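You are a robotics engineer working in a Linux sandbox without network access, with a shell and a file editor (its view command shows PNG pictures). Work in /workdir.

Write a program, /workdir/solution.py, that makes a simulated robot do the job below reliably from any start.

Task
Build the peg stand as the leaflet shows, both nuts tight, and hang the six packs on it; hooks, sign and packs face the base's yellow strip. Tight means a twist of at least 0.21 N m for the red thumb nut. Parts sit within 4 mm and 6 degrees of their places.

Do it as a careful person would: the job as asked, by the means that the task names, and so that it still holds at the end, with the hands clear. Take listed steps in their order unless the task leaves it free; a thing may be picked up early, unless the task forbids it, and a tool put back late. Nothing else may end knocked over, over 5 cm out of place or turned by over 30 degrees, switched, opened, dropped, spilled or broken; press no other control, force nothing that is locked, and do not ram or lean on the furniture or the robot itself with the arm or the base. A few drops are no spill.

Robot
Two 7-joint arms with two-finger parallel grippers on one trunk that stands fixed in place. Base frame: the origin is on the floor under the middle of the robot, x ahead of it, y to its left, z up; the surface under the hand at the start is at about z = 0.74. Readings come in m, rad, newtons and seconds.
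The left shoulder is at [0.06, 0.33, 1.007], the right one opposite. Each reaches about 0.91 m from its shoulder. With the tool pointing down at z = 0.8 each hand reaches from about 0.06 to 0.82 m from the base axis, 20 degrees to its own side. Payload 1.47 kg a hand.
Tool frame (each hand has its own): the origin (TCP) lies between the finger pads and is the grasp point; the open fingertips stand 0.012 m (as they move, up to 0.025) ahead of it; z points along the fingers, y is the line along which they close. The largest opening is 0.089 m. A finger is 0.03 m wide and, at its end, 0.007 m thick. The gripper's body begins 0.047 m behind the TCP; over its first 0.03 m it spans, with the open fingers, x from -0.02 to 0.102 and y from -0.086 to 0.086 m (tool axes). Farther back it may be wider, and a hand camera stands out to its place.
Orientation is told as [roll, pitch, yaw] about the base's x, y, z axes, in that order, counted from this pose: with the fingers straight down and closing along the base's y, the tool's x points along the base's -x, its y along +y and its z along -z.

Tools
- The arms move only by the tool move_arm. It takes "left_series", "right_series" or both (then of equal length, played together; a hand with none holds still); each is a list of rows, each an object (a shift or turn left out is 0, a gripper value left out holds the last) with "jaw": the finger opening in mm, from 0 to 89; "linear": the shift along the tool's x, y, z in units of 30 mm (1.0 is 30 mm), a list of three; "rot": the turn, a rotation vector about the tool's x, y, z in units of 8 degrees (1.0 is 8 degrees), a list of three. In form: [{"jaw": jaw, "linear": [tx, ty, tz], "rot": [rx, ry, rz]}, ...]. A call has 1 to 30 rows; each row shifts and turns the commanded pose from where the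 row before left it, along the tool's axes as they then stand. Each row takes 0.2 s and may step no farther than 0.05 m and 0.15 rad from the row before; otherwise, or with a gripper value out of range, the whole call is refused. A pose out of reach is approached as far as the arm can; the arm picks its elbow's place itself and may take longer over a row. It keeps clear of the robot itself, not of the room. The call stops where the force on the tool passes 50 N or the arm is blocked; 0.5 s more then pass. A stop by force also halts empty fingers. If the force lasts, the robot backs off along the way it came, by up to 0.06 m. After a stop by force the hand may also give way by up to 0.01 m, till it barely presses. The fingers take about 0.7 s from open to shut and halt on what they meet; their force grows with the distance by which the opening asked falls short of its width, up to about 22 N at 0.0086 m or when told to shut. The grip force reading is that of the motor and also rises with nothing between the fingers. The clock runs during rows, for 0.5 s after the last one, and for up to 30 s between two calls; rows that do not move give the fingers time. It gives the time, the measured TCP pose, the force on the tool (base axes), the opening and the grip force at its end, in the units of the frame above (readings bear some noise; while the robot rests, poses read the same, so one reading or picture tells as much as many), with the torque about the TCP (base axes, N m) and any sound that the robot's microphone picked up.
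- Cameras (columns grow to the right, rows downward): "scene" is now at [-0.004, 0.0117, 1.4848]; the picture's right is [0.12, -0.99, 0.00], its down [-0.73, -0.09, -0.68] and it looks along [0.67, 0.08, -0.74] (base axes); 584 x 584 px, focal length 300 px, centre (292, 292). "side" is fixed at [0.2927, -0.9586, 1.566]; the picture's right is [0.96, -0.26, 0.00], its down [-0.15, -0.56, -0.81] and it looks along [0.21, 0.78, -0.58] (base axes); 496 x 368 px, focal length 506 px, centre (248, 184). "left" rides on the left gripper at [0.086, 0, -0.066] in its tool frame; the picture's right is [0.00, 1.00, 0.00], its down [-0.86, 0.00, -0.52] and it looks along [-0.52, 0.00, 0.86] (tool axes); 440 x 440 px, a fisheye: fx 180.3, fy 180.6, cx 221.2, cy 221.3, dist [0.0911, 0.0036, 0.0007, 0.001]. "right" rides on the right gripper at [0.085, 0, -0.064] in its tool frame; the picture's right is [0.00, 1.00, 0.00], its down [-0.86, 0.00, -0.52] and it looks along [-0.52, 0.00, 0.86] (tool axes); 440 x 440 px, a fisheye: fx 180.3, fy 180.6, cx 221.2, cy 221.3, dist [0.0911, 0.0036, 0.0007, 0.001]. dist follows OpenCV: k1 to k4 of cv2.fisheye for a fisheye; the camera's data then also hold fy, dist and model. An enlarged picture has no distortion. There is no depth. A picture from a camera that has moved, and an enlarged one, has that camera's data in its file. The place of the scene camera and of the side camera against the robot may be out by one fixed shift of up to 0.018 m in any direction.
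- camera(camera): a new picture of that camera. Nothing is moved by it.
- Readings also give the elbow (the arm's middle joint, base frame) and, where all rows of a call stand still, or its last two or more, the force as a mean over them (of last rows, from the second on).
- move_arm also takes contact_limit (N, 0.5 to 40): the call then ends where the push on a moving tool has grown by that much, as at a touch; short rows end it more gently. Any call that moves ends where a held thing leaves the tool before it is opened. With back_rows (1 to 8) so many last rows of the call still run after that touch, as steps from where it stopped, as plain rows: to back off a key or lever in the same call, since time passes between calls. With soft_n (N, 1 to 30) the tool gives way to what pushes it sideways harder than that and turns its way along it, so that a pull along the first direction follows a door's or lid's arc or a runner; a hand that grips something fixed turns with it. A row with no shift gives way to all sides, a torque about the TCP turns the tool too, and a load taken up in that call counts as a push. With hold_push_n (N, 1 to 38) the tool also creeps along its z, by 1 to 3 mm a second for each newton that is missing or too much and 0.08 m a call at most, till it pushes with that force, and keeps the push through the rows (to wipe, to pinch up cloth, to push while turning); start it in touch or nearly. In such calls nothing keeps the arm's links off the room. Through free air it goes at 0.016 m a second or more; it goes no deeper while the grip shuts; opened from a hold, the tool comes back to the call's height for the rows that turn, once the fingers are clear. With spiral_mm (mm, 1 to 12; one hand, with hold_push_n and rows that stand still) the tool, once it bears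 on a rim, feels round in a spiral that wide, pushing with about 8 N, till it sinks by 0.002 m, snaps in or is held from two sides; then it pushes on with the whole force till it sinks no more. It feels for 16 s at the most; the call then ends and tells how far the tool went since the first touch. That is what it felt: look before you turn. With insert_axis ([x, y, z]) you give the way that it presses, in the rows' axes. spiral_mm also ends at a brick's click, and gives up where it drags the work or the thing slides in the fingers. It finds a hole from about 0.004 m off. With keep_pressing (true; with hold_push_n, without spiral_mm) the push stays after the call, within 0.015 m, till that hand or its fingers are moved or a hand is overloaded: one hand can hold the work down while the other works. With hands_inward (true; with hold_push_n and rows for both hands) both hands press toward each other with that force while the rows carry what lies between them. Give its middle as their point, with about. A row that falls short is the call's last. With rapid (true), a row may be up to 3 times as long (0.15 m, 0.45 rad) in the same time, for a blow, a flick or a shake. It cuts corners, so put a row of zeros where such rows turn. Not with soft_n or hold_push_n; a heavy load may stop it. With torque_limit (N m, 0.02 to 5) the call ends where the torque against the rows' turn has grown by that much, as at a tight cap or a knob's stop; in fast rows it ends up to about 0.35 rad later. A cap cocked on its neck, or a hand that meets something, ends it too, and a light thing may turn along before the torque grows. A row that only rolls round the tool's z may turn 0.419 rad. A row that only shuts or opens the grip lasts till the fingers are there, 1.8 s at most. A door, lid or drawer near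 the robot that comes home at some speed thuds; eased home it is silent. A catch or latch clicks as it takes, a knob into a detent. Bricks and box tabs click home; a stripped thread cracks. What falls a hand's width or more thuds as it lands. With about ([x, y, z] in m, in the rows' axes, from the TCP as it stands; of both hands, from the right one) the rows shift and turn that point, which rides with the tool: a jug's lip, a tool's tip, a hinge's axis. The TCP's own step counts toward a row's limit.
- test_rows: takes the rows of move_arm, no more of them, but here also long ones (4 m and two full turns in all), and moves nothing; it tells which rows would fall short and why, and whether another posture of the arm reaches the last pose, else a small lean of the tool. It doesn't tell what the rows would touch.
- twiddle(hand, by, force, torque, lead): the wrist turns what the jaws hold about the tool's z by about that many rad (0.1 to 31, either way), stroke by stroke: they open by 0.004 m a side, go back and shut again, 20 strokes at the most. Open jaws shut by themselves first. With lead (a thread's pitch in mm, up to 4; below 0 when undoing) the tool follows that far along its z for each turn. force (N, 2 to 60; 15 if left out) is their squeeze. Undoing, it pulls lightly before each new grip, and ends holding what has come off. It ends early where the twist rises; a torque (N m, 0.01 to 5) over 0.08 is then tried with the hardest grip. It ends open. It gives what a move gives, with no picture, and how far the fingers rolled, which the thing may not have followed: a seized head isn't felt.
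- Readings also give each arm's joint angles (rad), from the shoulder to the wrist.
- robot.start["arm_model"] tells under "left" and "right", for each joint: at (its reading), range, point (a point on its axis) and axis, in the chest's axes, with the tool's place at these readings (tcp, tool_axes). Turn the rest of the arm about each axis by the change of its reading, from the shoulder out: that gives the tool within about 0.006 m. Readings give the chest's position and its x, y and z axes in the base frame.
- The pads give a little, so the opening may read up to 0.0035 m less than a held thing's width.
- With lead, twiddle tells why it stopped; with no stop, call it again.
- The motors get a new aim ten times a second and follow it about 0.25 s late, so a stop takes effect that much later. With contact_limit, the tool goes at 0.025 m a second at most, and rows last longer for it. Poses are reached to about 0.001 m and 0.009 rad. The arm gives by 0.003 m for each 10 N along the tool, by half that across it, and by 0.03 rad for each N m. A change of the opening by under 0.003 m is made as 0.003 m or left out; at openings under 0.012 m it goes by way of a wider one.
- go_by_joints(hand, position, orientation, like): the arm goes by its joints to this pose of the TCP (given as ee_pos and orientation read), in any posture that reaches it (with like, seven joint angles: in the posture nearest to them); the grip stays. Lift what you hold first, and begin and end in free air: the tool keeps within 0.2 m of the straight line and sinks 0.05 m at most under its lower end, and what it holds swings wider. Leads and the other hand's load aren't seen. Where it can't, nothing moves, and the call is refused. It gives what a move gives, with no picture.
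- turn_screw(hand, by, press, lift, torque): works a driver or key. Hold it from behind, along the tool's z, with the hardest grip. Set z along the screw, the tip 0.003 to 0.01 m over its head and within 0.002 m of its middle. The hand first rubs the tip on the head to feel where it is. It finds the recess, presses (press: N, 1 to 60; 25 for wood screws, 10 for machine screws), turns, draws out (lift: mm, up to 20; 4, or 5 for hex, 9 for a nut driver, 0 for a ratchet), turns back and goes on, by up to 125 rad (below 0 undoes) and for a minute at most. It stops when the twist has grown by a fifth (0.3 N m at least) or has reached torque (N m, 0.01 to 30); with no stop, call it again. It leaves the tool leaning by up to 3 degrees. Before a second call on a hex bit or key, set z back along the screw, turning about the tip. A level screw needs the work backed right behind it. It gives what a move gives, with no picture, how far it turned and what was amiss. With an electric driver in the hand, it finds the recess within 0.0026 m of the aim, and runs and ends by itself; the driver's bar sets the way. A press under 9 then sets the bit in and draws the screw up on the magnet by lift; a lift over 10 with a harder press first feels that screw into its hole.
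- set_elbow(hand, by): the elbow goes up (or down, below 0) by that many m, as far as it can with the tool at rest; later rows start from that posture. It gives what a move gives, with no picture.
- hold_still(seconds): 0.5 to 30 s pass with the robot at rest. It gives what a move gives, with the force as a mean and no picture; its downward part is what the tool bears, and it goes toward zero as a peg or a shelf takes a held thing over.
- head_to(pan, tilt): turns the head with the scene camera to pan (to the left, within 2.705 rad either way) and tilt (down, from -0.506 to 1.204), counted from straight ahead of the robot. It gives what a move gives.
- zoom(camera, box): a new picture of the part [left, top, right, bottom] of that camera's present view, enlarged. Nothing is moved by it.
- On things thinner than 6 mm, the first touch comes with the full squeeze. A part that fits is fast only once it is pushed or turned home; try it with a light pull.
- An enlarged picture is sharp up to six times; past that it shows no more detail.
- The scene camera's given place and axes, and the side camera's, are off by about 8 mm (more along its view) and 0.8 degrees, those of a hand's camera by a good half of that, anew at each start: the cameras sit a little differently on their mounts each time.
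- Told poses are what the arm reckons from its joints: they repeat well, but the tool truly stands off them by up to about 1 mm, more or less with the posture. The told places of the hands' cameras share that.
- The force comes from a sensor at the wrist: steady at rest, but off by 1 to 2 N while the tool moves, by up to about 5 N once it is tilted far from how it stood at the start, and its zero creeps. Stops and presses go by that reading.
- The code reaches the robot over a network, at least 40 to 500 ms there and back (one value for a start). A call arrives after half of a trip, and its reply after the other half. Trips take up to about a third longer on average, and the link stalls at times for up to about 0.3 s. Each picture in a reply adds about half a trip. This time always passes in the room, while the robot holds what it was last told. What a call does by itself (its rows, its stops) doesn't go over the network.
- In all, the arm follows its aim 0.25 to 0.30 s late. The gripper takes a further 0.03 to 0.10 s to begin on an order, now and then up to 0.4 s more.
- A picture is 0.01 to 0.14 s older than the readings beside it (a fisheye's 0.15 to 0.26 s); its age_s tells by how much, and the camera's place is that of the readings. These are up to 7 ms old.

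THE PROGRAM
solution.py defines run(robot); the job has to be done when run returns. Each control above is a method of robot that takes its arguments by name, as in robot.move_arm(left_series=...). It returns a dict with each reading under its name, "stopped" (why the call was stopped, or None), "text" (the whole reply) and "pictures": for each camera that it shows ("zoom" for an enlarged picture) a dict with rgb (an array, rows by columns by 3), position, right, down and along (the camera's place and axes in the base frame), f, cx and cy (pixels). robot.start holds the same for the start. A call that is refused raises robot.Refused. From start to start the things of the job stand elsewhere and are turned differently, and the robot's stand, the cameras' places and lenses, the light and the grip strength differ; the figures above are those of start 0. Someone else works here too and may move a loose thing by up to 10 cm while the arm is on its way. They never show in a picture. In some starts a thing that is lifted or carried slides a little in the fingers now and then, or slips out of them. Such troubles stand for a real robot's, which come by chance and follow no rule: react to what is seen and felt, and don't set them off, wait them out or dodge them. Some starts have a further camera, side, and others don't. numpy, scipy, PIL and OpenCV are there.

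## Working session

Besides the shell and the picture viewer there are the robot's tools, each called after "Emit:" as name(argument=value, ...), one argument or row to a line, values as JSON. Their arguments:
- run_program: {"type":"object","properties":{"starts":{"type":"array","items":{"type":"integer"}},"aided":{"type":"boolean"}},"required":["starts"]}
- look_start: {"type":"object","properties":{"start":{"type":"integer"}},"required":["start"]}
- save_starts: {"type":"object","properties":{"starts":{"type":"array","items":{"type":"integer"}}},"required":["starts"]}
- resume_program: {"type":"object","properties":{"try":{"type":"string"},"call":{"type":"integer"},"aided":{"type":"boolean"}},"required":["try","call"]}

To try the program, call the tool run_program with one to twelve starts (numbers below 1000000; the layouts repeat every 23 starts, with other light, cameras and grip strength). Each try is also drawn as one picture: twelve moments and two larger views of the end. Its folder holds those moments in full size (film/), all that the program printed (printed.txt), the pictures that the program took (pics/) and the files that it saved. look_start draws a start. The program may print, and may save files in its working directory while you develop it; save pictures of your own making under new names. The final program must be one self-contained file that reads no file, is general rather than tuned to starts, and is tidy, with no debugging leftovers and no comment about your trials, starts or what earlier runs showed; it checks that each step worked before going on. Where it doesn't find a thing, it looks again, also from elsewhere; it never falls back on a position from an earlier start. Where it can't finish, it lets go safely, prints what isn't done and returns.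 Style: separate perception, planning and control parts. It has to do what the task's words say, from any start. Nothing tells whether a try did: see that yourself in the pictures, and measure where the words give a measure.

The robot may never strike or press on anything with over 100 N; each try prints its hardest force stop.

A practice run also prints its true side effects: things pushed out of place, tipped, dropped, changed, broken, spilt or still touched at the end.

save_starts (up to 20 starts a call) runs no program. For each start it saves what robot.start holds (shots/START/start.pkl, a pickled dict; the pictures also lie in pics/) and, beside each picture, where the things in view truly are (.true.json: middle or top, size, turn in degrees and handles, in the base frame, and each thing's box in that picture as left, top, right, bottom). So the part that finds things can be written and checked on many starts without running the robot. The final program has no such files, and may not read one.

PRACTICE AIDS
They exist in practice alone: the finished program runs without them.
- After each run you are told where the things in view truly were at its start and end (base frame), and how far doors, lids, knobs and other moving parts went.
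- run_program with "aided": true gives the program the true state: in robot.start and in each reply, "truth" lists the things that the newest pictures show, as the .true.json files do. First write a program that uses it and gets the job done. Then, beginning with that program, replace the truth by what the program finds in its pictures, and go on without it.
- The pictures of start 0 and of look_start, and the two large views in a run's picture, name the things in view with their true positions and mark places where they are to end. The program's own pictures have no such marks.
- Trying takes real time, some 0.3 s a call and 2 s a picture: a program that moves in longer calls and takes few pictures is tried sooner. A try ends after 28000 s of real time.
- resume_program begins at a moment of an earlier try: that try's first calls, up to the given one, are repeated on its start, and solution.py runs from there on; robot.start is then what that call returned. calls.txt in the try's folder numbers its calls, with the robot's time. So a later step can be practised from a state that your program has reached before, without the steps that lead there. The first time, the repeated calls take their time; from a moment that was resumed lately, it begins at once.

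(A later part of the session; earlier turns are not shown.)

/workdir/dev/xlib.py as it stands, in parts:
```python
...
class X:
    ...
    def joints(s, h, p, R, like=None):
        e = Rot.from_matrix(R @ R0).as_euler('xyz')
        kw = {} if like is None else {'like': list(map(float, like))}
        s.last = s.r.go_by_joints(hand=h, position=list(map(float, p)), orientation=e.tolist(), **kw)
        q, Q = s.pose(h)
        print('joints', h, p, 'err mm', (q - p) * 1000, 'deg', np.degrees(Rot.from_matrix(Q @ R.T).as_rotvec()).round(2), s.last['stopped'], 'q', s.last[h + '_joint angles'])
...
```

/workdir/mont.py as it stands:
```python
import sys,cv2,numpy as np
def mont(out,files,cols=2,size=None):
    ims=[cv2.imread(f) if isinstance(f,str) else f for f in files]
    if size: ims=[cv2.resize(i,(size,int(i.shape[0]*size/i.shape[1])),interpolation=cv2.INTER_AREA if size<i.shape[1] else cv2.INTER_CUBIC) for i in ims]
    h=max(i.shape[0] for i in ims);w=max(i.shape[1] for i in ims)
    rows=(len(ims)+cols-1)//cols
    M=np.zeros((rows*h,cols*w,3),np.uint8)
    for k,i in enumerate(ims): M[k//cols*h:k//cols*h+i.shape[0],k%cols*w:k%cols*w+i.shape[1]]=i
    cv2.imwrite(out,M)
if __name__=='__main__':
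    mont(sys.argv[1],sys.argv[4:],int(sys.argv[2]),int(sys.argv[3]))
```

View /tmp/a.png

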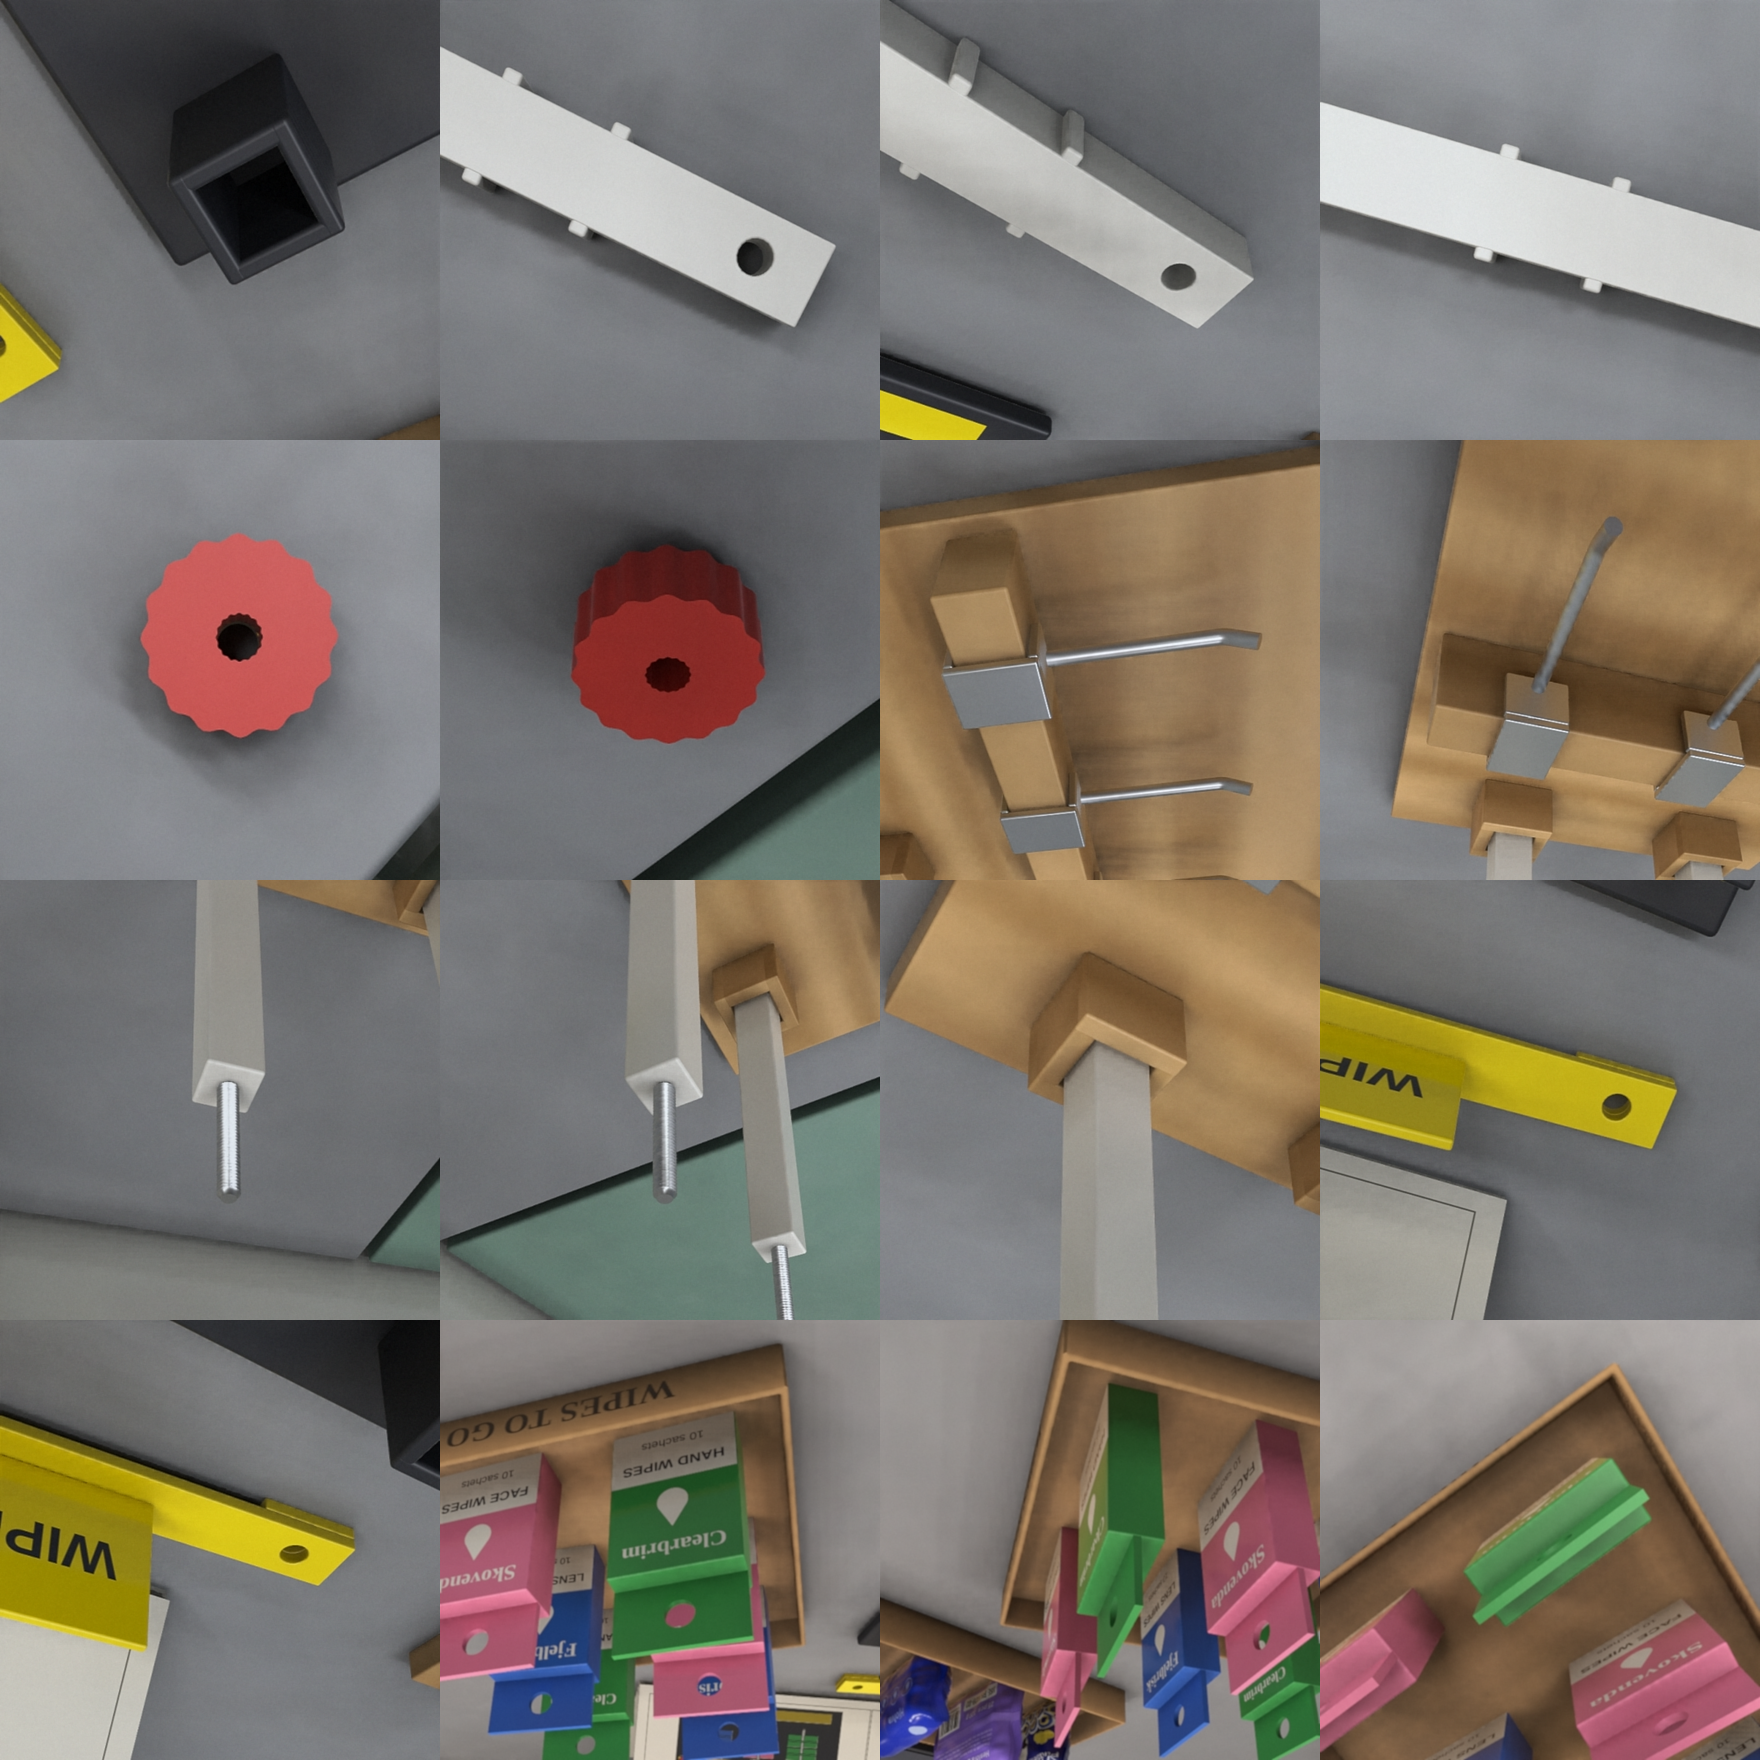

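```bash
mkdir -p /workdir/src; cd /workdir; cat > src/a_geometry.py <<'E'
"""Builds the peg stand from its leaflet and hangs the six packs on it.

Layout: geometry and part models, perception, planning, control, and the job itself.
Part frames: x to the right as seen from the front, y to the back, z up.
"""
import itertools
import math

import cv2
import numpy as np
from scipy.spatial.transform import Rotation

# ---------------------------------------------------------------------------
# Geometry
# ---------------------------------------------------------------------------

MM = 0.001
DEG = math.pi / 180
EX, EY, EZ = np.eye(3)
FINGERS_DOWN = np.diag([-1.0, 1.0, -1.0])


def unit(v):
    return np.asarray(v, float) / np.linalg.norm(v)


def turn(rotvec):
    return Rotation.from_rotvec(rotvec).as_matrix()


def rotvec(matrix):
    return Rotation.from_matrix(matrix[:3, :3]).as_rotvec()


def frame(position=(0, 0, 0), axes=None):
    pose = np.eye(4)
    pose[:3, 3] = position
    if axes is not None:
        pose[:3, :3] = axes
    return pose


def flat(x, y, z, yaw=0.0):
    return frame((x, y, z), turn(yaw * EZ))


def shift(x=0.0, y=0.0, z=0.0):
    return frame((x, y, z))


def spin(axis, angle):
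    return frame(axes=turn(np.asarray(axis, float) * angle))


def inverse(pose):
    return frame(-pose[:3, :3].T @ pose[:3, 3], pose[:3, :3].T)


def apply(pose, points):
    return np.asarray(points, float) @ pose[:3, :3].T + pose[:3, 3]


def moved(pose, offset):
    """The pose shifted by an offset in base axes."""
    return frame(pose[:3, 3] + offset, pose[:3, :3])


def nudged(pose, twist):
    """The pose shifted and turned by a twist in its own axes."""
    return pose @ frame(twist[:3], turn(twist[3:]))


def twist_between(a, b):
    step = inverse(a) @ b
    return np.r_[step[:3, 3], rotvec(step)]


def gap(a, b):
    """Distance and angle between two poses."""
    twist = twist_between(a, b)
    return np.linalg.norm(twist[:3]), np.linalg.norm(twist[3:])


def blend(a, b, share):
    return frame(a[:3, 3] + share * (b[:3, 3] - a[:3, 3]),
                 a[:3, :3] @ turn(share * twist_between(a, b)[3:]))


def yaw_of(pose):
    return math.atan2(pose[1, 0], pose[0, 0])


def lean_of(pose):
    return math.acos(np.clip(pose[2, 2], -1, 1))


def wrap(angle):
    return (angle + math.pi) % (2 * math.pi) - math.pi


def tool_axes(yaw=0.0, pitch=0.0, roll=0.0):
    """Fingers down at this yaw; a positive pitch points them away from the hand camera's side."""
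    return turn(yaw * EZ) @ turn(-pitch * EY) @ turn(roll * EX) @ FINGERS_DOWN


class Shape:
    """A part's solid boxes and its visible edges, sampled as points. Given in mm, kept in m."""

    def __init__(self, pitch=2.0):
        self.pitch = pitch
        self.points = np.zeros((0, 3))
        self.tangents = np.zeros((0, 3))
        self.radii = np.zeros(0)
        self.labels = np.zeros(0, dtype=object)
        self.solids = np.zeros((0, 2, 3))

    def _add(self, points, tangents, label, radius=0.0):
        count = len(points)
        self.points = np.vstack([self.points, points * MM])
        self.tangents = np.vstack([self.tangents, np.broadcast_to(tangents, (count, 3))])
        self.radii = np.r_[self.radii, np.full(count, radius * MM)]
        self.labels = np.r_[self.labels, np.full(count, label, dtype=object)]

    def line(self, a, b, label='', radius=0.0):
        a, b = np.array(a, float), np.array(b, float)
        length = np.linalg.norm(b - a)
        if length > 4:
            count = int(np.clip(length / self.pitch, 2, 40))
            along = np.linspace(1.2 / length, 1 - 1.2 / length, count)
            self._add(a + along[:, None] * (b - a), unit(b - a), label, radius)

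    def loop(self, corners, label=''):
        for a, b in zip(corners, corners[1:] + corners[:1]):
            self.line(a, b, label)

    def rectangle(self, xs, ys, z, label=''):
        self.loop([(xs[i], ys[j], z) for i, j in ((0, 0), (1, 0), (1, 1), (0, 1))], label)

    def rod(self, a, b, radius, label=''):
        for side in (-radius, radius):
            self.line(a, b, label, side)

    def circle(self, centre, axis, radius, label='', count=24):
        u = unit(np.cross(axis, EX if abs(axis[0]) < 0.9 else EY))
        v = np.cross(unit(axis), u)
        angle = np.arange(count)[:, None] * 2 * math.pi / count
        self._add(centre + radius * (np.cos(angle) * u + np.sin(angle) * v),
                  np.cos(angle) * v - np.sin(angle) * u, label)

    def solid(self, xs, ys, zs):
        self.solids = np.vstack([self.solids, [np.sort([xs, ys, zs]).T * MM]])

    def box(self, xs, ys, zs, label='', foot=True):
        self.solid(xs, ys, zs)
        for z in zs if foot else zs[1:]:
            self.rectangle(xs, ys, z, label)
        for x, y in itertools.product(xs, ys):
            self.line((x, y, zs[0]), (x, y, zs[1]), label)


class Body:
    """A shape at a pose in the base frame."""

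    def __init__(self, kind, shape, pose):
        self.kind, self.shape, self.pose = kind, shape, pose

    def at(self, pose):
        return Body(self.kind, self.shape, pose)

    @property
    def position(self):
        return self.pose[:3, 3]

E
cat > src/c_vision.py <<'E'

# ---------------------------------------------------------------------------
# Perception: pictures and fitting of shapes to their edges
# ---------------------------------------------------------------------------

class View:
    """One pinhole picture. `mounts` maps each camera to the correction of its told pose."""

    def __init__(self, camera, picture, mounts, screens=()):
        self.camera, self.mounts, self.screens = camera, mounts, list(screens)
        self.rgb = np.asarray(picture['rgb'], np.uint8)
        self.smooth = cv2.GaussianBlur(self.rgb.astype(np.float32), (0, 0), 0.8)
        axes = np.column_stack([picture[k] for k in ('right', 'down', 'along')])
        self.told = frame(picture['position'], turn(rotvec(axes)))
        self.f = picture['f']
        self.centre = np.array([picture['cx'], picture['cy']]) - 0.5
        self.size = np.array(self.rgb.shape[1::-1])

    @property
    def pose(self):
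        return self.told @ self.mounts[self.camera]

    def project(self, points):
        local = apply(inverse(self.pose), points)
        return self.f * local[..., :2] / np.maximum(local[..., 2:], 1e-3) + self.centre

    def rays(self, pixels):
        plane = (np.asarray(pixels, float) - self.centre) / self.f
        return np.concatenate([plane, np.ones_like(plane[..., :1])], -1) @ self.pose[:3, :3].T

    def on_level(self, pixels, z):
        rays, eye = self.rays(pixels), self.pose[:3, 3]
        return eye + rays * (z - eye[2]) / np.minimum(rays[..., 2:], -1e-3)

    def shows(self, pixels, margin=2):
        return np.all((pixels >= margin) & (pixels < self.size - 1 - margin), -1)

    def sample(self, pixels, image=None):
        image = self.smooth if image is None else image
        listed = pixels.reshape(-1, 2).astype(np.float32)
        padded = np.vstack([listed, np.zeros((-len(listed) % 256 + 256, 2), np.float32)])
        values = cv2.remap(image, padded.reshape(-1, 256, 2), None, cv2.INTER_LINEAR,
                           borderMode=cv2.BORDER_REPLICATE)
        values = values.reshape((-1,) + image.shape[2:])[:len(listed)]
        return values.reshape(pixels.shape[:-1] + image.shape[2:])


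def hidden(points, eye, bodies, grow):
    """Which points have one of the bodies between them and the eye."""
    blocked = np.zeros(len(points), bool)
    for body in bodies:
        to_local = inverse(body.pose)
        start = apply(to_local, points)[:, None]
        way = apply(to_local, eye) - start
        way[np.abs(way) < 1e-9] = 1e-9
        near = (body.shape.solids[:, 0] - grow - start) / way
        far = (body.shape.solids[:, 1] + grow - start) / way
        enter, leave = np.minimum(near, far).max(2), np.maximum(near, far).min(2)
        blocked |= ((enter < leave) & (leave > 0) & (enter < 1)).any(1)
    return blocked


class Outline:
    """The edge points of a body that a view should show, with their normals in the picture."""

    def __init__(self, body, view, others=(), margin=3):
        shape, eye = body.shape, view.pose[:3, 3]
        sideways = np.cross(shape.tangents, apply(inverse(body.pose), eye) - shape.points)
        sideways /= np.linalg.norm(sideways, axis=1, keepdims=True) + 1e-12
        local = shape.points + shape.radii[:, None] * sideways
        world = apply(body.pose, local)
        pixels = view.project(world)
        depth = (world - eye) @ view.pose[:3, 2]
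        along = view.project(apply(body.pose, local + 0.1 * MM * shape.tangents)) - pixels
        length = np.linalg.norm(along, axis=1) + 1e-12
        keep = np.flatnonzero(view.shows(pixels, margin) & (depth > 0.02)
                              & (length * depth / view.f > 0.025 * MM))
        keep = keep[~hidden(world[keep], eye, [body], -0.2 * MM)]
        keep = keep[~hidden(world[keep], eye, others, -0.3 * MM)]
        keep = keep[~hidden(world[keep], eye, view.screens, 0.0)]
        self.view, self.index = view, keep
        self.local, self.pixels, self.depth = local[keep], pixels[keep], depth[keep]
        self.normals = along[keep][:, ::-1] * (1, -1) / length[keep, None]
        self.labels = shape.labels[keep]

    def find_edges(self, reach):
        """Offset along each normal to the likeliest edge within reach (px), and its clarity."""
        span = int(math.ceil(reach)) + 2
        steps = np.arange(-span, span + 1.0)
        lanes = self.normals[:, ::-1] * (1, -1)
        spots = self.pixels[:, None] + steps[None, :, None] * self.normals[:, None]
        colour = sum(self.view.sample(spots + k * lanes[:, None]) for k in (-1.5, 0, 1.5)) / 3
        slope = np.linalg.norm(colour[:, 2:] - colour[:, :-2], axis=2)
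        clarity = slope / (slope + 6 + 0.1 * colour[:, 1:-1].mean(2))
        peak = (slope[:, 1:-1] >= slope[:, :-2]) & (slope[:, 1:-1] > slope[:, 2:])
        merit = peak * clarity[:, 1:-1] ** 2 * np.exp(-(steps[2:-2] / (reach + 0.5)) ** 2)
        best, rows = merit.argmax(1) + 1, np.arange(len(spots))
        low, top, high = (slope[rows, best + k] for k in (-1, 0, 1))
        offset = steps[best + 1] + np.clip(0.5 * (high - low) / (2 * top - low - high + 1e-6), -1, 1)
        return offset, np.clip((clarity[rows, best] - 0.3) / 0.4, 0, 1) * (merit.max(1) > 0)


ON_TABLE = np.array([20 * MM, 20 * MM, 0.01 * MM, 0.01 * DEG, 0.01 * DEG, 15 * DEG])
UPRIGHT = np.array([20 * MM, 20 * MM, 3 * MM, 0.01 * DEG, 0.01 * DEG, 15 * DEG])
LOOSE = np.array([20 * MM] * 3 + [15 * DEG] * 3)
FIXED = np.full(6, 1e-6)
MOUNT_ERROR = np.array([5 * MM] * 3 + [0.6 * DEG] * 3)


def fit(bodies, views, freedom, others=(), cameras=(), reach=(3, 2, 1.2, 0.8, 0.5, 0.5)):
    """Moves the bodies (and the mounts of the named cameras) until their edges match the views.

    `freedom` is how far each pose may be off, along and about its own axes; `reach` is how far
    the edges are sought in each round, in mm. Gives the share of each body's edges that was found.
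    """
    cameras = list(cameras)
    mounts = views[0].mounts
    begun = [body.pose for body in bodies] + [np.eye(4)] * len(cameras)
    slack = np.r_[np.broadcast_to(freedom, (len(bodies), 6)).ravel(), np.tile(MOUNT_ERROR, len(cameras))]
    support = np.zeros((len(bodies), 2))
    for metres in np.array(reach) * MM:
        poses = [body.pose for body in bodies] + [mounts[name] for name in cameras]
        drift = np.concatenate([twist_between(a, b) for a, b in zip(begun, poses)])
        blocks = []
        support[:] = 0
        for (i, body), view in itertools.product(enumerate(bodies), views):
            line = Outline(body, view, [b for b in list(bodies) + list(others) if b is not body])
            if len(line.index) < 4:
                continue
            scale = view.f / np.median(line.depth)
            pixels = max(metres * scale, 1.5)
            offset, clarity = line.find_edges(pixels)
            to_camera = inverse(view.pose) @ body.pose
            seen = apply(to_camera, line.local)
            pull = np.c_[line.normals, -(line.normals * seen[:, :2]).sum(1) / seen[:, 2]] * view.f / seen[:, 2:]
            jacobian = np.zeros((len(seen), len(slack)))
            own = pull @ to_camera[:3, :3]
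            jacobian[:, 6 * i:6 * i + 6] = np.c_[own, np.cross(line.local, own)]
            if view.camera in cameras:
                k = 6 * (len(bodies) + cameras.index(view.camera))
                jacobian[:, k:k + 6] = -np.c_[pull, np.cross(seen, pull)]
            weight = clarity / (0.25 + (0.15 * MM * scale) ** 2) * min(1.0, 40 / len(seen))
            blocks.append((jacobian, offset, weight, np.full(len(seen), max(pixels / 3, 0.6))))
            support[i] += ((clarity > 0.25) & (np.abs(offset) < max(1.3, 0.5 * MM * scale))).sum(), len(seen)
        if not blocks:
            break
        jacobian, offset, weight, spread = (np.concatenate(part) for part in zip(*blocks))
        step = np.zeros(len(slack))
        for widen in (2.0, 1.4, 1.0, 1.0):
            robust = weight / (1 + ((offset - jacobian @ step) / (widen * spread)) ** 2) ** 2
            scaled = jacobian * slack
            normal = scaled.T @ (scaled * robust[:, None]) + np.eye(len(slack))
            step = slack * np.linalg.solve(normal, scaled.T @ (robust * offset) - drift / slack)
        for i, body in enumerate(bodies):
            body.pose = nudged(body.pose, step[6 * i:6 * i + 6])
        for k, name in enumerate(cameras, len(bodies)):
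            mounts[name] = nudged(mounts[name], step[6 * k:6 * k + 6])
    return support[:, 0] / np.maximum(support[:, 1], 12)

E
cat > dev/viz.py <<'E'
import pickle, numpy as np, cv2
def load(path, mounts, cam=None):
    p = pickle.load(open(path + '.pkl', 'rb'))
    if cam is None:
        st = p['state']
        cam = min(('left', 'right'), key=lambda h: np.linalg.norm(np.array(st[h + '_ee_pos']) - p['position']))
        if p['position'][2] > 1.4: cam = 'scene'
    v = View(cam, p, mounts); v.state = p['state']; v.truth = p.get('truth')
    return v
def draw(v, bodies, k=2, gamma=1.0, crop=None):
    im = (255 * (v.rgb[..., ::-1] / 255.) ** gamma).astype(np.uint8)
    im = cv2.resize(im, None, fx=k, fy=k, interpolation=cv2.INTER_CUBIC)
    for b in bodies:
        o = Outline(b, v, [c for c in bodies if c is not b])
        for p in o.pixels:
            cv2.circle(im, tuple(int(round(((c + .5) * k - .5) * 16)) for c in p), 14 if k > 1 else 8, (255, 0, 255), -1, cv2.LINE_AA, 4)
    return im
def show(p): return '%s yaw %.2f lean %.2f' % ((p[:3, 3] * 1000).round(2), yaw_of(p) / DEG, lean_of(p) / DEG)
def showm(p): return '%s mm %s deg' % ((p[:3, 3] * 1000).round(2), (rotvec(p) / DEG).round(3))
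E
cat > dev/m1.py <<'E'
exec(open('/workdir/src/a_geometry.py').read()); exec(open('/workdir/src/c_vision.py').read()); exec(open('/workdir/dev/viz.py').read())
import sys; sys.path.insert(0,'/workdir')
from mont import mont
np.set_printoptions(precision=4, suppress=True, linewidth=200)
D='/workdir/runs/005_start0/'
M={c:np.eye(4) for c in('left','right','scene')}
def bar():
    s=Shape(); s.box((-145,145),(-10,10),(0,16),'bar',foot=False)
    for x in(-130,130): s.circle((x,0,16),EZ,4,'hole')
    return s
def base():
    s=Shape(); s.box((-150,150),(-70,70),(0,8),'plate',foot=False); s.rectangle((-130,130),(-63,-43),8.2,'strip')
    for x in(-130,130):
        s.box((x-13,x+13),(32,58),(8,44),'sock',foot=False); s.rectangle((x-8.5,x+8.5),(36.5,53.5),44,'mouth')
    return s
if __name__=='__main__':
    V=[load(D+n,M) for n in 'cal0 cal1 cal2 cal3 cal5 cal6'.split()]
    B=[Body('bar',bar(),flat(.499,.082,.74,-96*DEG)),Body('base',base(),flat(.657,.067,.74,-90*DEG))]
    print(fit(B,V,FIXED,cameras=['left'],reach=(8,6,4,3,2,1)),showm(M['left']))
    mont('/tmp/a.png',[draw(v,B,2,0.7) for v in V[:2]],2)
E
python3 dev/m1.py
```

```text
[0.8497 0.465 ] [-1.21  6.4   3.57] mm [0.238 0.    0.151] deg
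```

View /tmp/a.png

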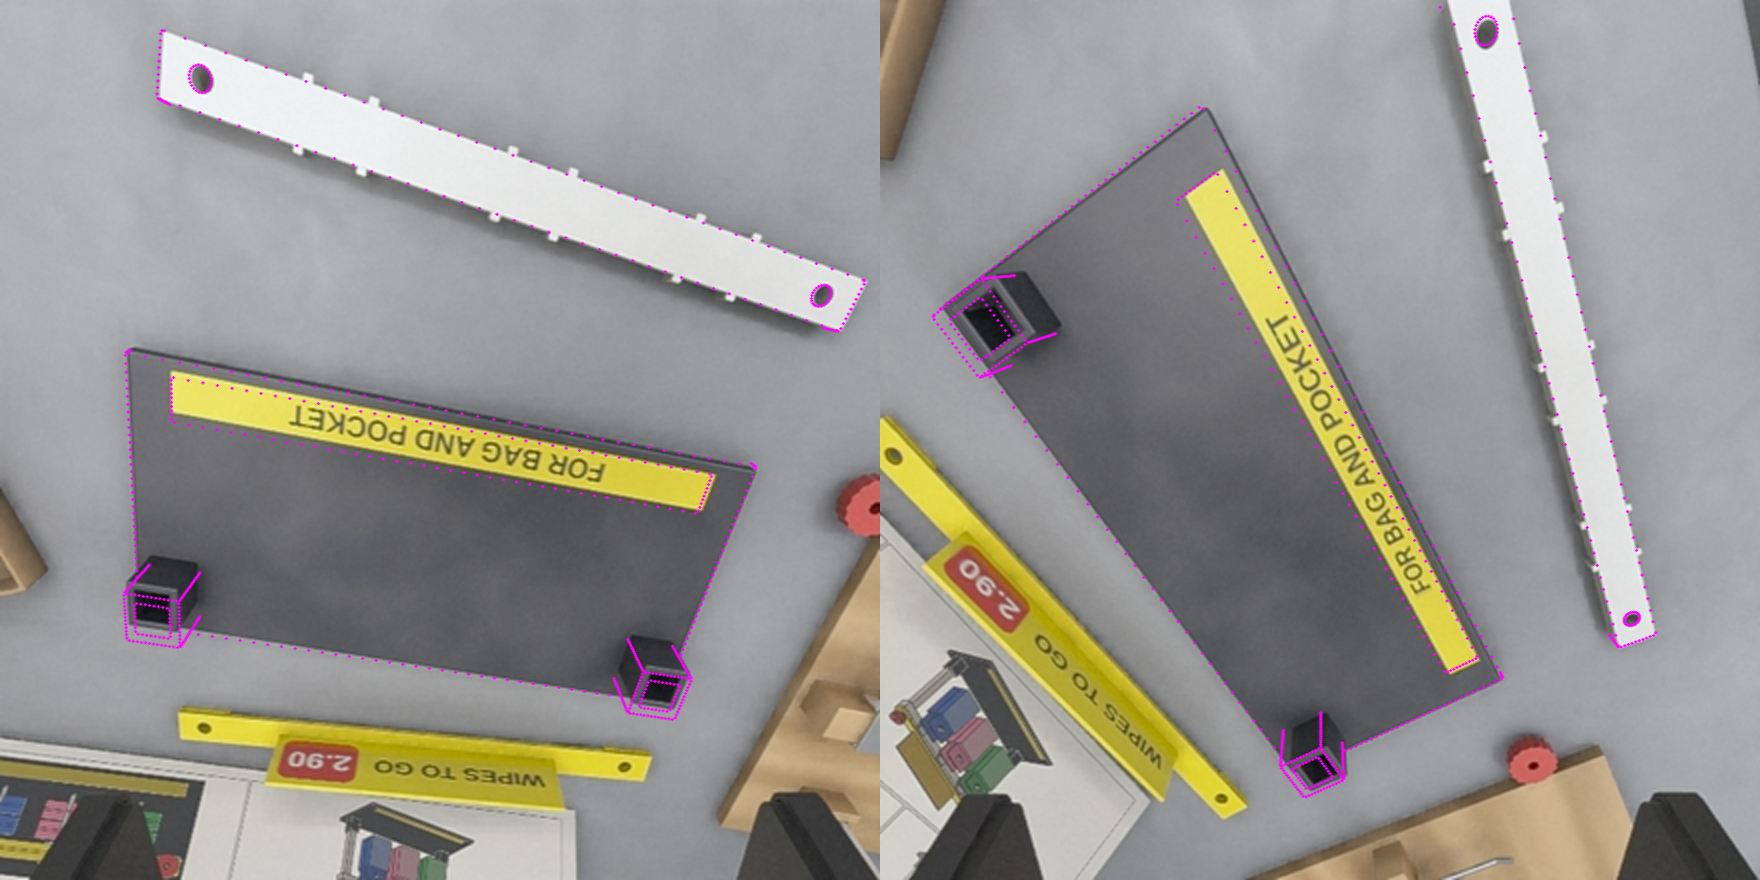

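```bash
cd /workdir; cat > dev/dimfit.py <<'E'
exec(open('/workdir/src/a_geometry.py').read()); exec(open('/workdir/src/c_vision.py').read()); exec(open('/workdir/dev/viz.py').read())
import sys; sys.path.insert(0,'/workdir')
from mont import mont
np.set_printoptions(precision=4, suppress=True, linewidth=200)
def dimfit(build, dims, free, bodies, views, freedom, reach, others=(), sig=2.0):
    """alternates: joint GN over dims + poses (numeric)"""
    d0=dict(dims); p0=[b.pose for b in bodies]
    for r in reach:
        sh=build(dims)
        for b in bodies: b.shape=sh
        alt=[]
        for k in free:
            for e in (0.01,-0.01):
                s2=build({**dims,k:dims[k]+e})
                if len(s2.points)==len(sh.points): break
            else: raise Exception(k)
            alt.append((s2,e))
        J=[];O=[];W=[];S=[]
        n=len(free)+6*len(bodies)
        for i,b in enumerate(bodies):
            for v in views:
                o=Outline(b,v,[c for c in list(bodies)+list(others) if c is not b])
                if len(o.index)<4: continue
                sc=v.f/np.median(o.depth); px=max(1.5,r*MM*sc)
                off,cl=o.find_edges(px)
                j=np.zeros((len(off),n))
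                side=(o.local-sh.points[o.index]); rr=sh.radii[o.index]
                for k,(s2,e) in enumerate(alt):
                    loc=s2.points[o.index]+side*np.where(rr!=0,s2.radii[o.index]/np.where(rr!=0,rr,1),0)[:,None]
                    j[:,k]=((v.project(apply(b.pose,loc))-o.pixels)*o.normals).sum(1)/e
                for k in range(6):
                    t=np.zeros(6);t[k]=1e-5
                    j[:,len(free)+6*i+k]=((v.project(apply(nudged(b.pose,t),o.local))-o.pixels)*o.normals).sum(1)/1e-5
                J.append(j);O.append(off);W.append(cl/(0.25+(0.15*MM*sc)**2));S.append(np.full(len(off),max(.6,px/3)))
        J,O,W,S=map(np.concatenate,(J,O,W,S))
        sl=np.r_[np.full(len(free),sig),np.tile(freedom,len(bodies))]
        dr=np.r_[[dims[k]-d0[k] for k in free],np.concatenate([twist_between(a,b.pose) for a,b in zip(p0,bodies)])]
        st=np.zeros(n)
        for w in(2,1.4,1,1):
            rb=W/(1+((O-J@st)/(w*S))**2)**2; A=J*sl
            st=sl*np.linalg.solve(A.T@(A*rb[:,None])+np.eye(n),A.T@(rb*O)-dr/sl)
        for k,x in zip(free,st): dims[k]+=x
        for i,b in enumerate(bodies): b.pose=nudged(b.pose,st[len(free)+6*i:][:6])
    sh=build(dims)
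    for b in bodies: b.shape=sh
    print({k:round(float(dims[k]),2) for k in free},[show(b.pose) for b in bodies])
def bar(d):
    s=Shape(); s.box((-d['L'],d['L']),(-d['w'],d['w']),(0,d['h']),'bar',foot=False)
    for x in(-d['hx'],d['hx']): s.circle((x,0,d['h']),EZ,d['r'],'hole')
    for c in(-d['p'],0,d['p']):
        for sx in(-1,1):
            for sy in(-1,1):
                a,b=c+sx*d['ri'],c+sx*d['ro']; y0,y1=sy*d['w'],sy*d['rw']
                s.solid((a,b),(y0,y1),(0,d['h']))
                for P,Q in(((a,y0),(a,y1)),((a,y1),(b,y1)),((b,y1),(b,y0))):
                    P=np.array([*P,d['h']]);Q=np.array([*Q,d['h']]); s._add(np.array([P*.6+Q*.4,P*.4+Q*.6]),unit(Q-P),'rib')
    return s
def base(d):
    s=Shape(); s.box((-d['L'],d['L']),(-d['w'],d['w']),(0,d['t']),'plate',foot=False); s.rectangle((-d['sl'],d['sl']),(d['s0'],d['s1']),d['st'],'strip')
    for x in(-d['sx'],d['sx']):
        o,i,y=d['o'],d['i'],d['sy']
        s.box((x-o,x+o),(y-o,y+o),(d['t'],d['h']),'sock',foot=False); s.rectangle((x-i,x+i),(y-i,y+i),d['h'],'mouth')
    return s
def sign(d):
    s=Shape(); s.box((-d['L'],d['L']),(-d['w'],d['w']),(d['z0'],d['z1']),'rail')
    s.box((-d['pl'],d['pl']),(d['y0'],d['y1']),(d['z1'],d['h']),'panel',foot=False)
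    for x in(-1,1):
        s.circle((x*d['hx'],0,d['z1']),EZ,d['r'],'hole'); s.box((x*d['f0'],x*d['f1']),(-d['fw'],d['fw']),(0,d['z0']),'foot',foot=False)
    return s
def post(d):
    s=Shape(); w=d['w']; s.box((-w,w),(-w,w),(0,d['h']),'post',foot=False); s.rod((0,0,d['h']),(0,0,d['H']-1),d['r'],'stud'); s.solid((-2,2),(-2,2),(d['h'],d['H']-1)); s.circle((0,0,d['H']-1),EZ,d['r'],'tip',12)
    return s
def hook(d):
    s=Shape(1.5); w=d['w']
    s.box((-w,w),(-d['o'],d['o']),(0,d['t']),'top',foot=False)
    s.box((-w,w),(-d['o'],-d['i']),(-d['lf'],0),'front'); s.box((-w,w),(d['i'],d['o']),(-d['lb'],0),'back')
    a=np.array((0,-d['o'],d['z0'])); b=np.array((0,d['y1'],d['z1'])); c=np.array((0,d['y2'],d['z2']))
    s.rod(a,b,d['r'],'rod'); s.rod(b,c,d['r'],'tip'); s.circle(c,unit(c-b),d['r'],'end',12)
    return s
def pack(d):
    s=Shape(3); s.box((-d['w'],d['w']),(-d['t'],d['t']),(0,d['h']),'body'); s.box((-d['tw'],d['tw']),(-d['tt'],d['tt']),(d['h'],d['H']),'tab',foot=False)
    for y in(-1,1): s.circle((0,y*d['tt'],d['hz']),EY,d['r'],'hole')
    return s
def nut(d):
    s=Shape(); s.circle((0,0,d['h']),EZ,d['R'],'rim',48); s.circle((0,0,d['z0']),EZ,d['R'],'rim0',48); s.circle((0,0,d['h']),EZ,d['r'],'hole'); s.solid((-9.5,9.5),(-9.5,9.5),(d['z0'],d['h']));s.solid((-12.5,12.5),(-5,5),(d['z0'],d['h']));s.solid((-5,5),(-12.5,12.5),(d['z0'],d['h']))
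    return s
E
cat > dev/m2.py <<'E'
exec(open('/workdir/dev/dimfit.py').read())
D='/workdir/runs/005_start0/'
M={c:np.eye(4) for c in('left','right','scene')}
L=lambda s:[load(D+n,M) for n in s.split()]
V=L('cal0 cal1 cal2 cal3 cal5 cal6')
db=dict(L=145,w=10,h=16,hx=130,r=3.8,p=80,ri=11,ro=14,rw=12.5)
da=dict(L=150,w=70,t=8,sl=130,s0=-65,s1=-47,st=8.2,sx=130,sy=40,o=12.5,i=8.5,h=44)
ds=dict(L=145,w=10,z0=3,z1=7,pl=80,y0=-1.5,y1=1.5,h=53,hx=130,r=3.8,f0=118,f1=145,fw=10)
B=[Body('bar',bar(db),flat(.499,.082,.74,-96*DEG)),Body('base',base(da),flat(.657,.067,.74,-90*DEG)),Body('sign',sign(ds),flat(.786,.082,.74,-87*DEG))]
fit(B[:1],V,FIXED,cameras=['left'],reach=(8,6,4,3,2,1))
for it in range(2):
    print(fit(B,V,ON_TABLE,cameras=['left'],reach=(3,2,1,.5,.5)),showm(M['left']))
    dimfit(bar,db,'L w hx r p ri ro rw'.split(),B[:1],V+L('bar0 bar1 bar2'),ON_TABLE,(2,1,1,.5,.5))
    dimfit(base,da,'L w t sl s0 s1 st sx sy o i h'.split(),B[1:2],V+L('sock1'),ON_TABLE,(3,2,1,1,.5,.5))
    dimfit(sign,ds,'L w z0 z1 pl y0 y1 h hx r f0 f1 fw'.split(),B[2:],V+L('sign0 sign1 sign2'),ON_TABLE,(5,3,2,1,1,.5,.5),B[1:2])
for b in B: b.shape=b.shape
VR=L('calr2 calr3 calr5')
fit(B[:1],VR,FIXED,cameras=['right'],reach=(8,6,4,3,2,1))
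print(fit(B,VR,FIXED,cameras=['right']),showm(M['right']))
dp=dict(w=8,h=145,H=181,r=2.9)
P=[Body('post',post(dp),flat(.785,.338,.752,-92*DEG)),Body('post',post(dp),flat(.789,.428,.752,-92*DEG))]
dimfit(post,dp,'w h H r'.split(),P,L('post0 post1 post2 hook2'),np.array([2*MM,2*MM,1e-5,.3*DEG,.3*DEG,DEG]),(5,3,2,1,1,.5,.5))
dh=dict(w=10,o=12.5,i=10.7,t=2,lf=17,lb=12,z0=-14,y1=-65,z1=-14,y2=-73,z2=-9,r=2)
H=[Body('hook',hook(dh),flat(.7065,.326,.782,-92*DEG)),Body('hook',hook(dh),flat(.7085,.386,.782,-92*DEG))]
dimfit(hook,dh,'w o i lf lb z0 y1 z1 y2 z2 r'.split(),H,L('hook1 hook2 post1 post2'),np.array([2*MM,2*MM,2*MM,1*DEG,.01*DEG,DEG]),(4,3,2,1,1,.5,.5))
dk=dict(w=28,t=11,h=80,tw=28,tt=1.5,H=108,hz=94,r=5.5)
K=[Body('pack',pack(dk),flat(x,y,.744,a*DEG)) for x,y,a in[(.578,-.246,-64),(.615,-.328,-64),(.637,-.219,-69),(.674,-.301,-69),(.696,-.192,-64),(.733,-.274,-69)]]
dimfit(pack,dk,'w t h tw tt H hz r'.split(),K,L('pack0 pack1 pack2 pack3'),ON_TABLE,(3,2,1,1,.5,.5))
dn=dict(h=16,R=13.4,z0=4,r=3)
N=[Body('nut',nut(dn),flat(.48,.487,.74,0))]
dimfit(nut,dn,'h R z0 r'.split(),N,L('nut0 nut1'),ON_TABLE,(2,1.5,1,1))
A=B+P+H+K+N
mont('/tmp/a.png',[draw(v,A,2,0.6) for v in L('sock1 hook1 hook2 sign1 post1 pack0')],3,620)
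E
python3 dev/m2.py
```

```text
[0.8957 0.7674 0.7218] [-2.13  4.72  2.74] mm [-0.054  0.135  0.205] deg
{'L': 144.86, 'w': 9.99, 'hx': 130.02, 'r': 3.72, 'p': 79.9, 'ri': 10.6, 'ro': 14.37, 'rw': 12.3} ['[498.92  82.92 740.  ] yaw -95.91 lean 0.00']Traceback (most recent call last):
  File "/workdir/dev/m2.py", line 14, in <module>
    dimfit(base,da,'L w t sl s0 s1 st sx sy o i h'.split(),B[1:2],V+L('sock1'),ON_TABLE,(3,2,1,1,.5,.5))
    ~~~~~~^^^^^^^^^^^^^^^^^^^^^^^^^^^^^^^^^^^^^^^^^^^^^^^^^^^^^^^^^^^^^^^^^^^^^^^^^^^^^^^^^^^^^^^^^^^^^^
  File "<string>", line 16, in dimfit
Exception: t
```

View /tmp/a.png

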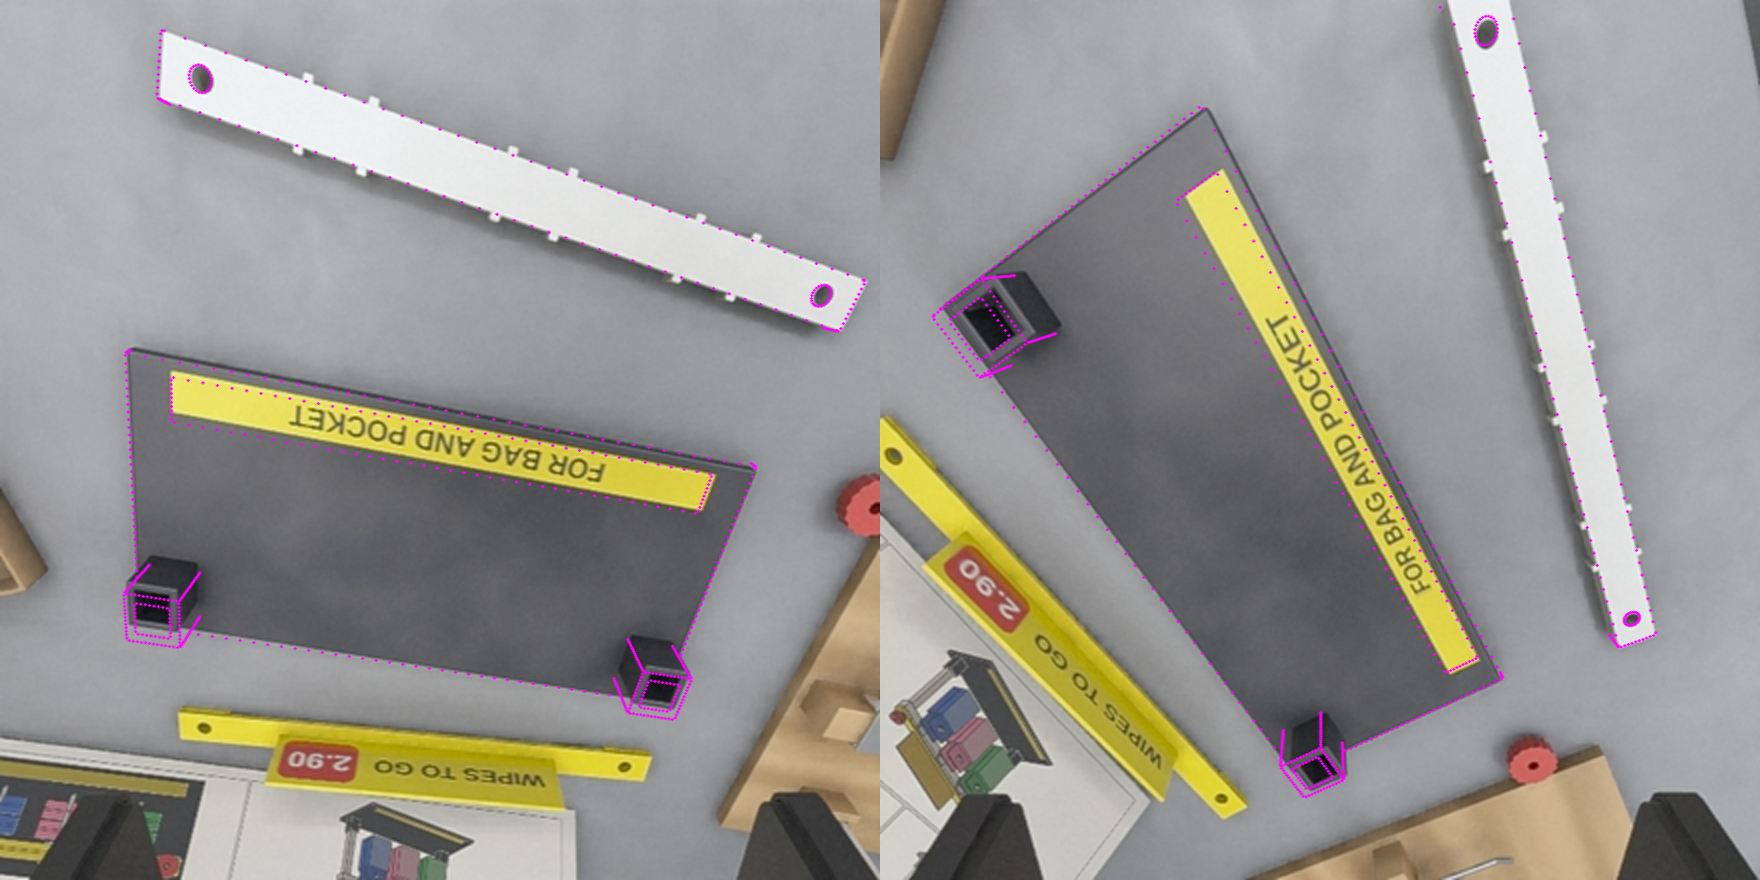

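```bash
cd /workdir; sed -i 's/count = int(np.clip(length \/ self.pitch, 2, 40))/count = int(np.clip(length \/ self.pitch + 0.3, 2, 40))/; s/if length > 4:/if length > 4.3:/' src/a_geometry.py; sed -i 's/for e in (0.01,-0.01):/for e in (0.001,-0.001):/' dev/dimfit.py; rm /tmp/a.png; python3 dev/m2.py
```

```text
[0.8957 0.7674 0.7218] [-2.13  4.72  2.74] mm [-0.054  0.135  0.205] deg
{'L': 144.86, 'w': 9.99, 'hx': 130.01, 'r': 3.72, 'p': 79.9, 'ri': 10.6, 'ro': 14.37, 'rw': 12.3} ['[498.92  82.92 740.  ] yaw -95.91 lean 0.00']
{'L': 149.72, 'w': 70.06, 't': 9.5, 'sl': 130.09, 's0': -63.83, 's1': -45.49, 'st': 10.58, 'sx': 130.06, 'sy': 40.41, 'o': 11.92, 'i': 8.37, 'h': 43.23} ['[655.79  67.15 740.  ] yaw -90.59 lean 0.00']
{'L': 145.0, 'w': 10.27, 'z0': 8.13, 'z1': 8.14, 'pl': 84.81, 'y0': -1.11, 'y1': 1.97, 'h': 52.85, 'hx': 130.0, 'r': 3.8, 'f0': 115.33, 'f1': 144.31, 'fw': 9.44} ['[785.19  81.44 740.  ] yaw -86.90 lean 0.00']
[0.8935 0.8544 0.9415] [-2.08  4.08  2.54] mm [-0.16   0.159  0.135] deg
{'L': 144.86, 'w': 10.0, 'hx': 130.01, 'r': 3.71, 'p': 79.9, 'ri': 10.59, 'ro': 14.38, 'rw': 12.29} ['[498.87  82.75 740.  ] yaw -95.84 lean 0.01']
{'L': 149.63, 'w': 70.01, 't': 9.79, 'sl': 130.05, 's0': -63.76, 's1': -45.42, 'st': 10.72, 'sx': 130.05, 'sy': 40.43, 'o': 11.88, 'i': 8.37, 'h': 43.49} ['[655.69  67.24 740.  ] yaw -90.52 lean 0.01']
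{'L': 144.78, 'w': 10.26, 'z0': 8.38, 'z1': 8.37, 'pl': 84.76, 'y0': -0.91, 'y1': 2.2, 'h': 52.74, 'hx': 130.0, 'r': 3.8, 'f0': 115.09, 'f1': 144.12, 'fw': 9.56} ['[784.98  81.54 740.  ] yaw -86.83 lean 0.01']
[0.9275 0.8842 0.9643] [ -6.61   3.22 -13.86] mm [ 0.068  0.016 -0.089] deg
{'w': 7.79, 'h': 144.98, 'H': 179.49, 'r': 0.04} ['[785.24 337.64 752.  ] yaw -91.78 lean 0.37', '[788.46 428.8  752.  ] yaw -91.64 lean 0.18']
{'w': 9.91, 'o': 12.85, 'i': 9.78, 'lf': 16.53, 'lb': 11.8, 'z0': -13.72, 'y1': -63.35, 'z1': -13.2, 'y2': -73.62, 'z2': -9.59, 'r': 1.02} ['[704.29 326.58 783.67] yaw -92.14 lean 1.81', '[706.37 386.28 783.78] yaw -92.38 lean 1.80']
{'w': 27.82, 't': 10.92, 'h': 76.88, 'tw': 28.09, 'tt': 1.59, 'H': 107.8, 'hz': 93.96, 'r': 5.57} ['[ 577.31 -246.33  744.  ] yaw -63.66 lean 0.00', '[ 614.82 -328.52  744.  ] yaw -63.34 lean 0.00', '[ 636.84 -219.31  744.  ] yaw -68.60 lean 0.00', '[ 674.21 -301.43  744.  ] yaw -68.52 lean 0.00', '[ 696.22 -192.34  744.  ] yaw -63.77 lean 0.00', '[ 733.62 -274.41  744.  ] yaw -68.62 lean 0.00']
{'h': 16.51, 'R': 14.02, 'z0': 5.5, 'r': 3.3} ['[479.54 487.13 740.  ] yaw -0.00 lean 0.00']
```

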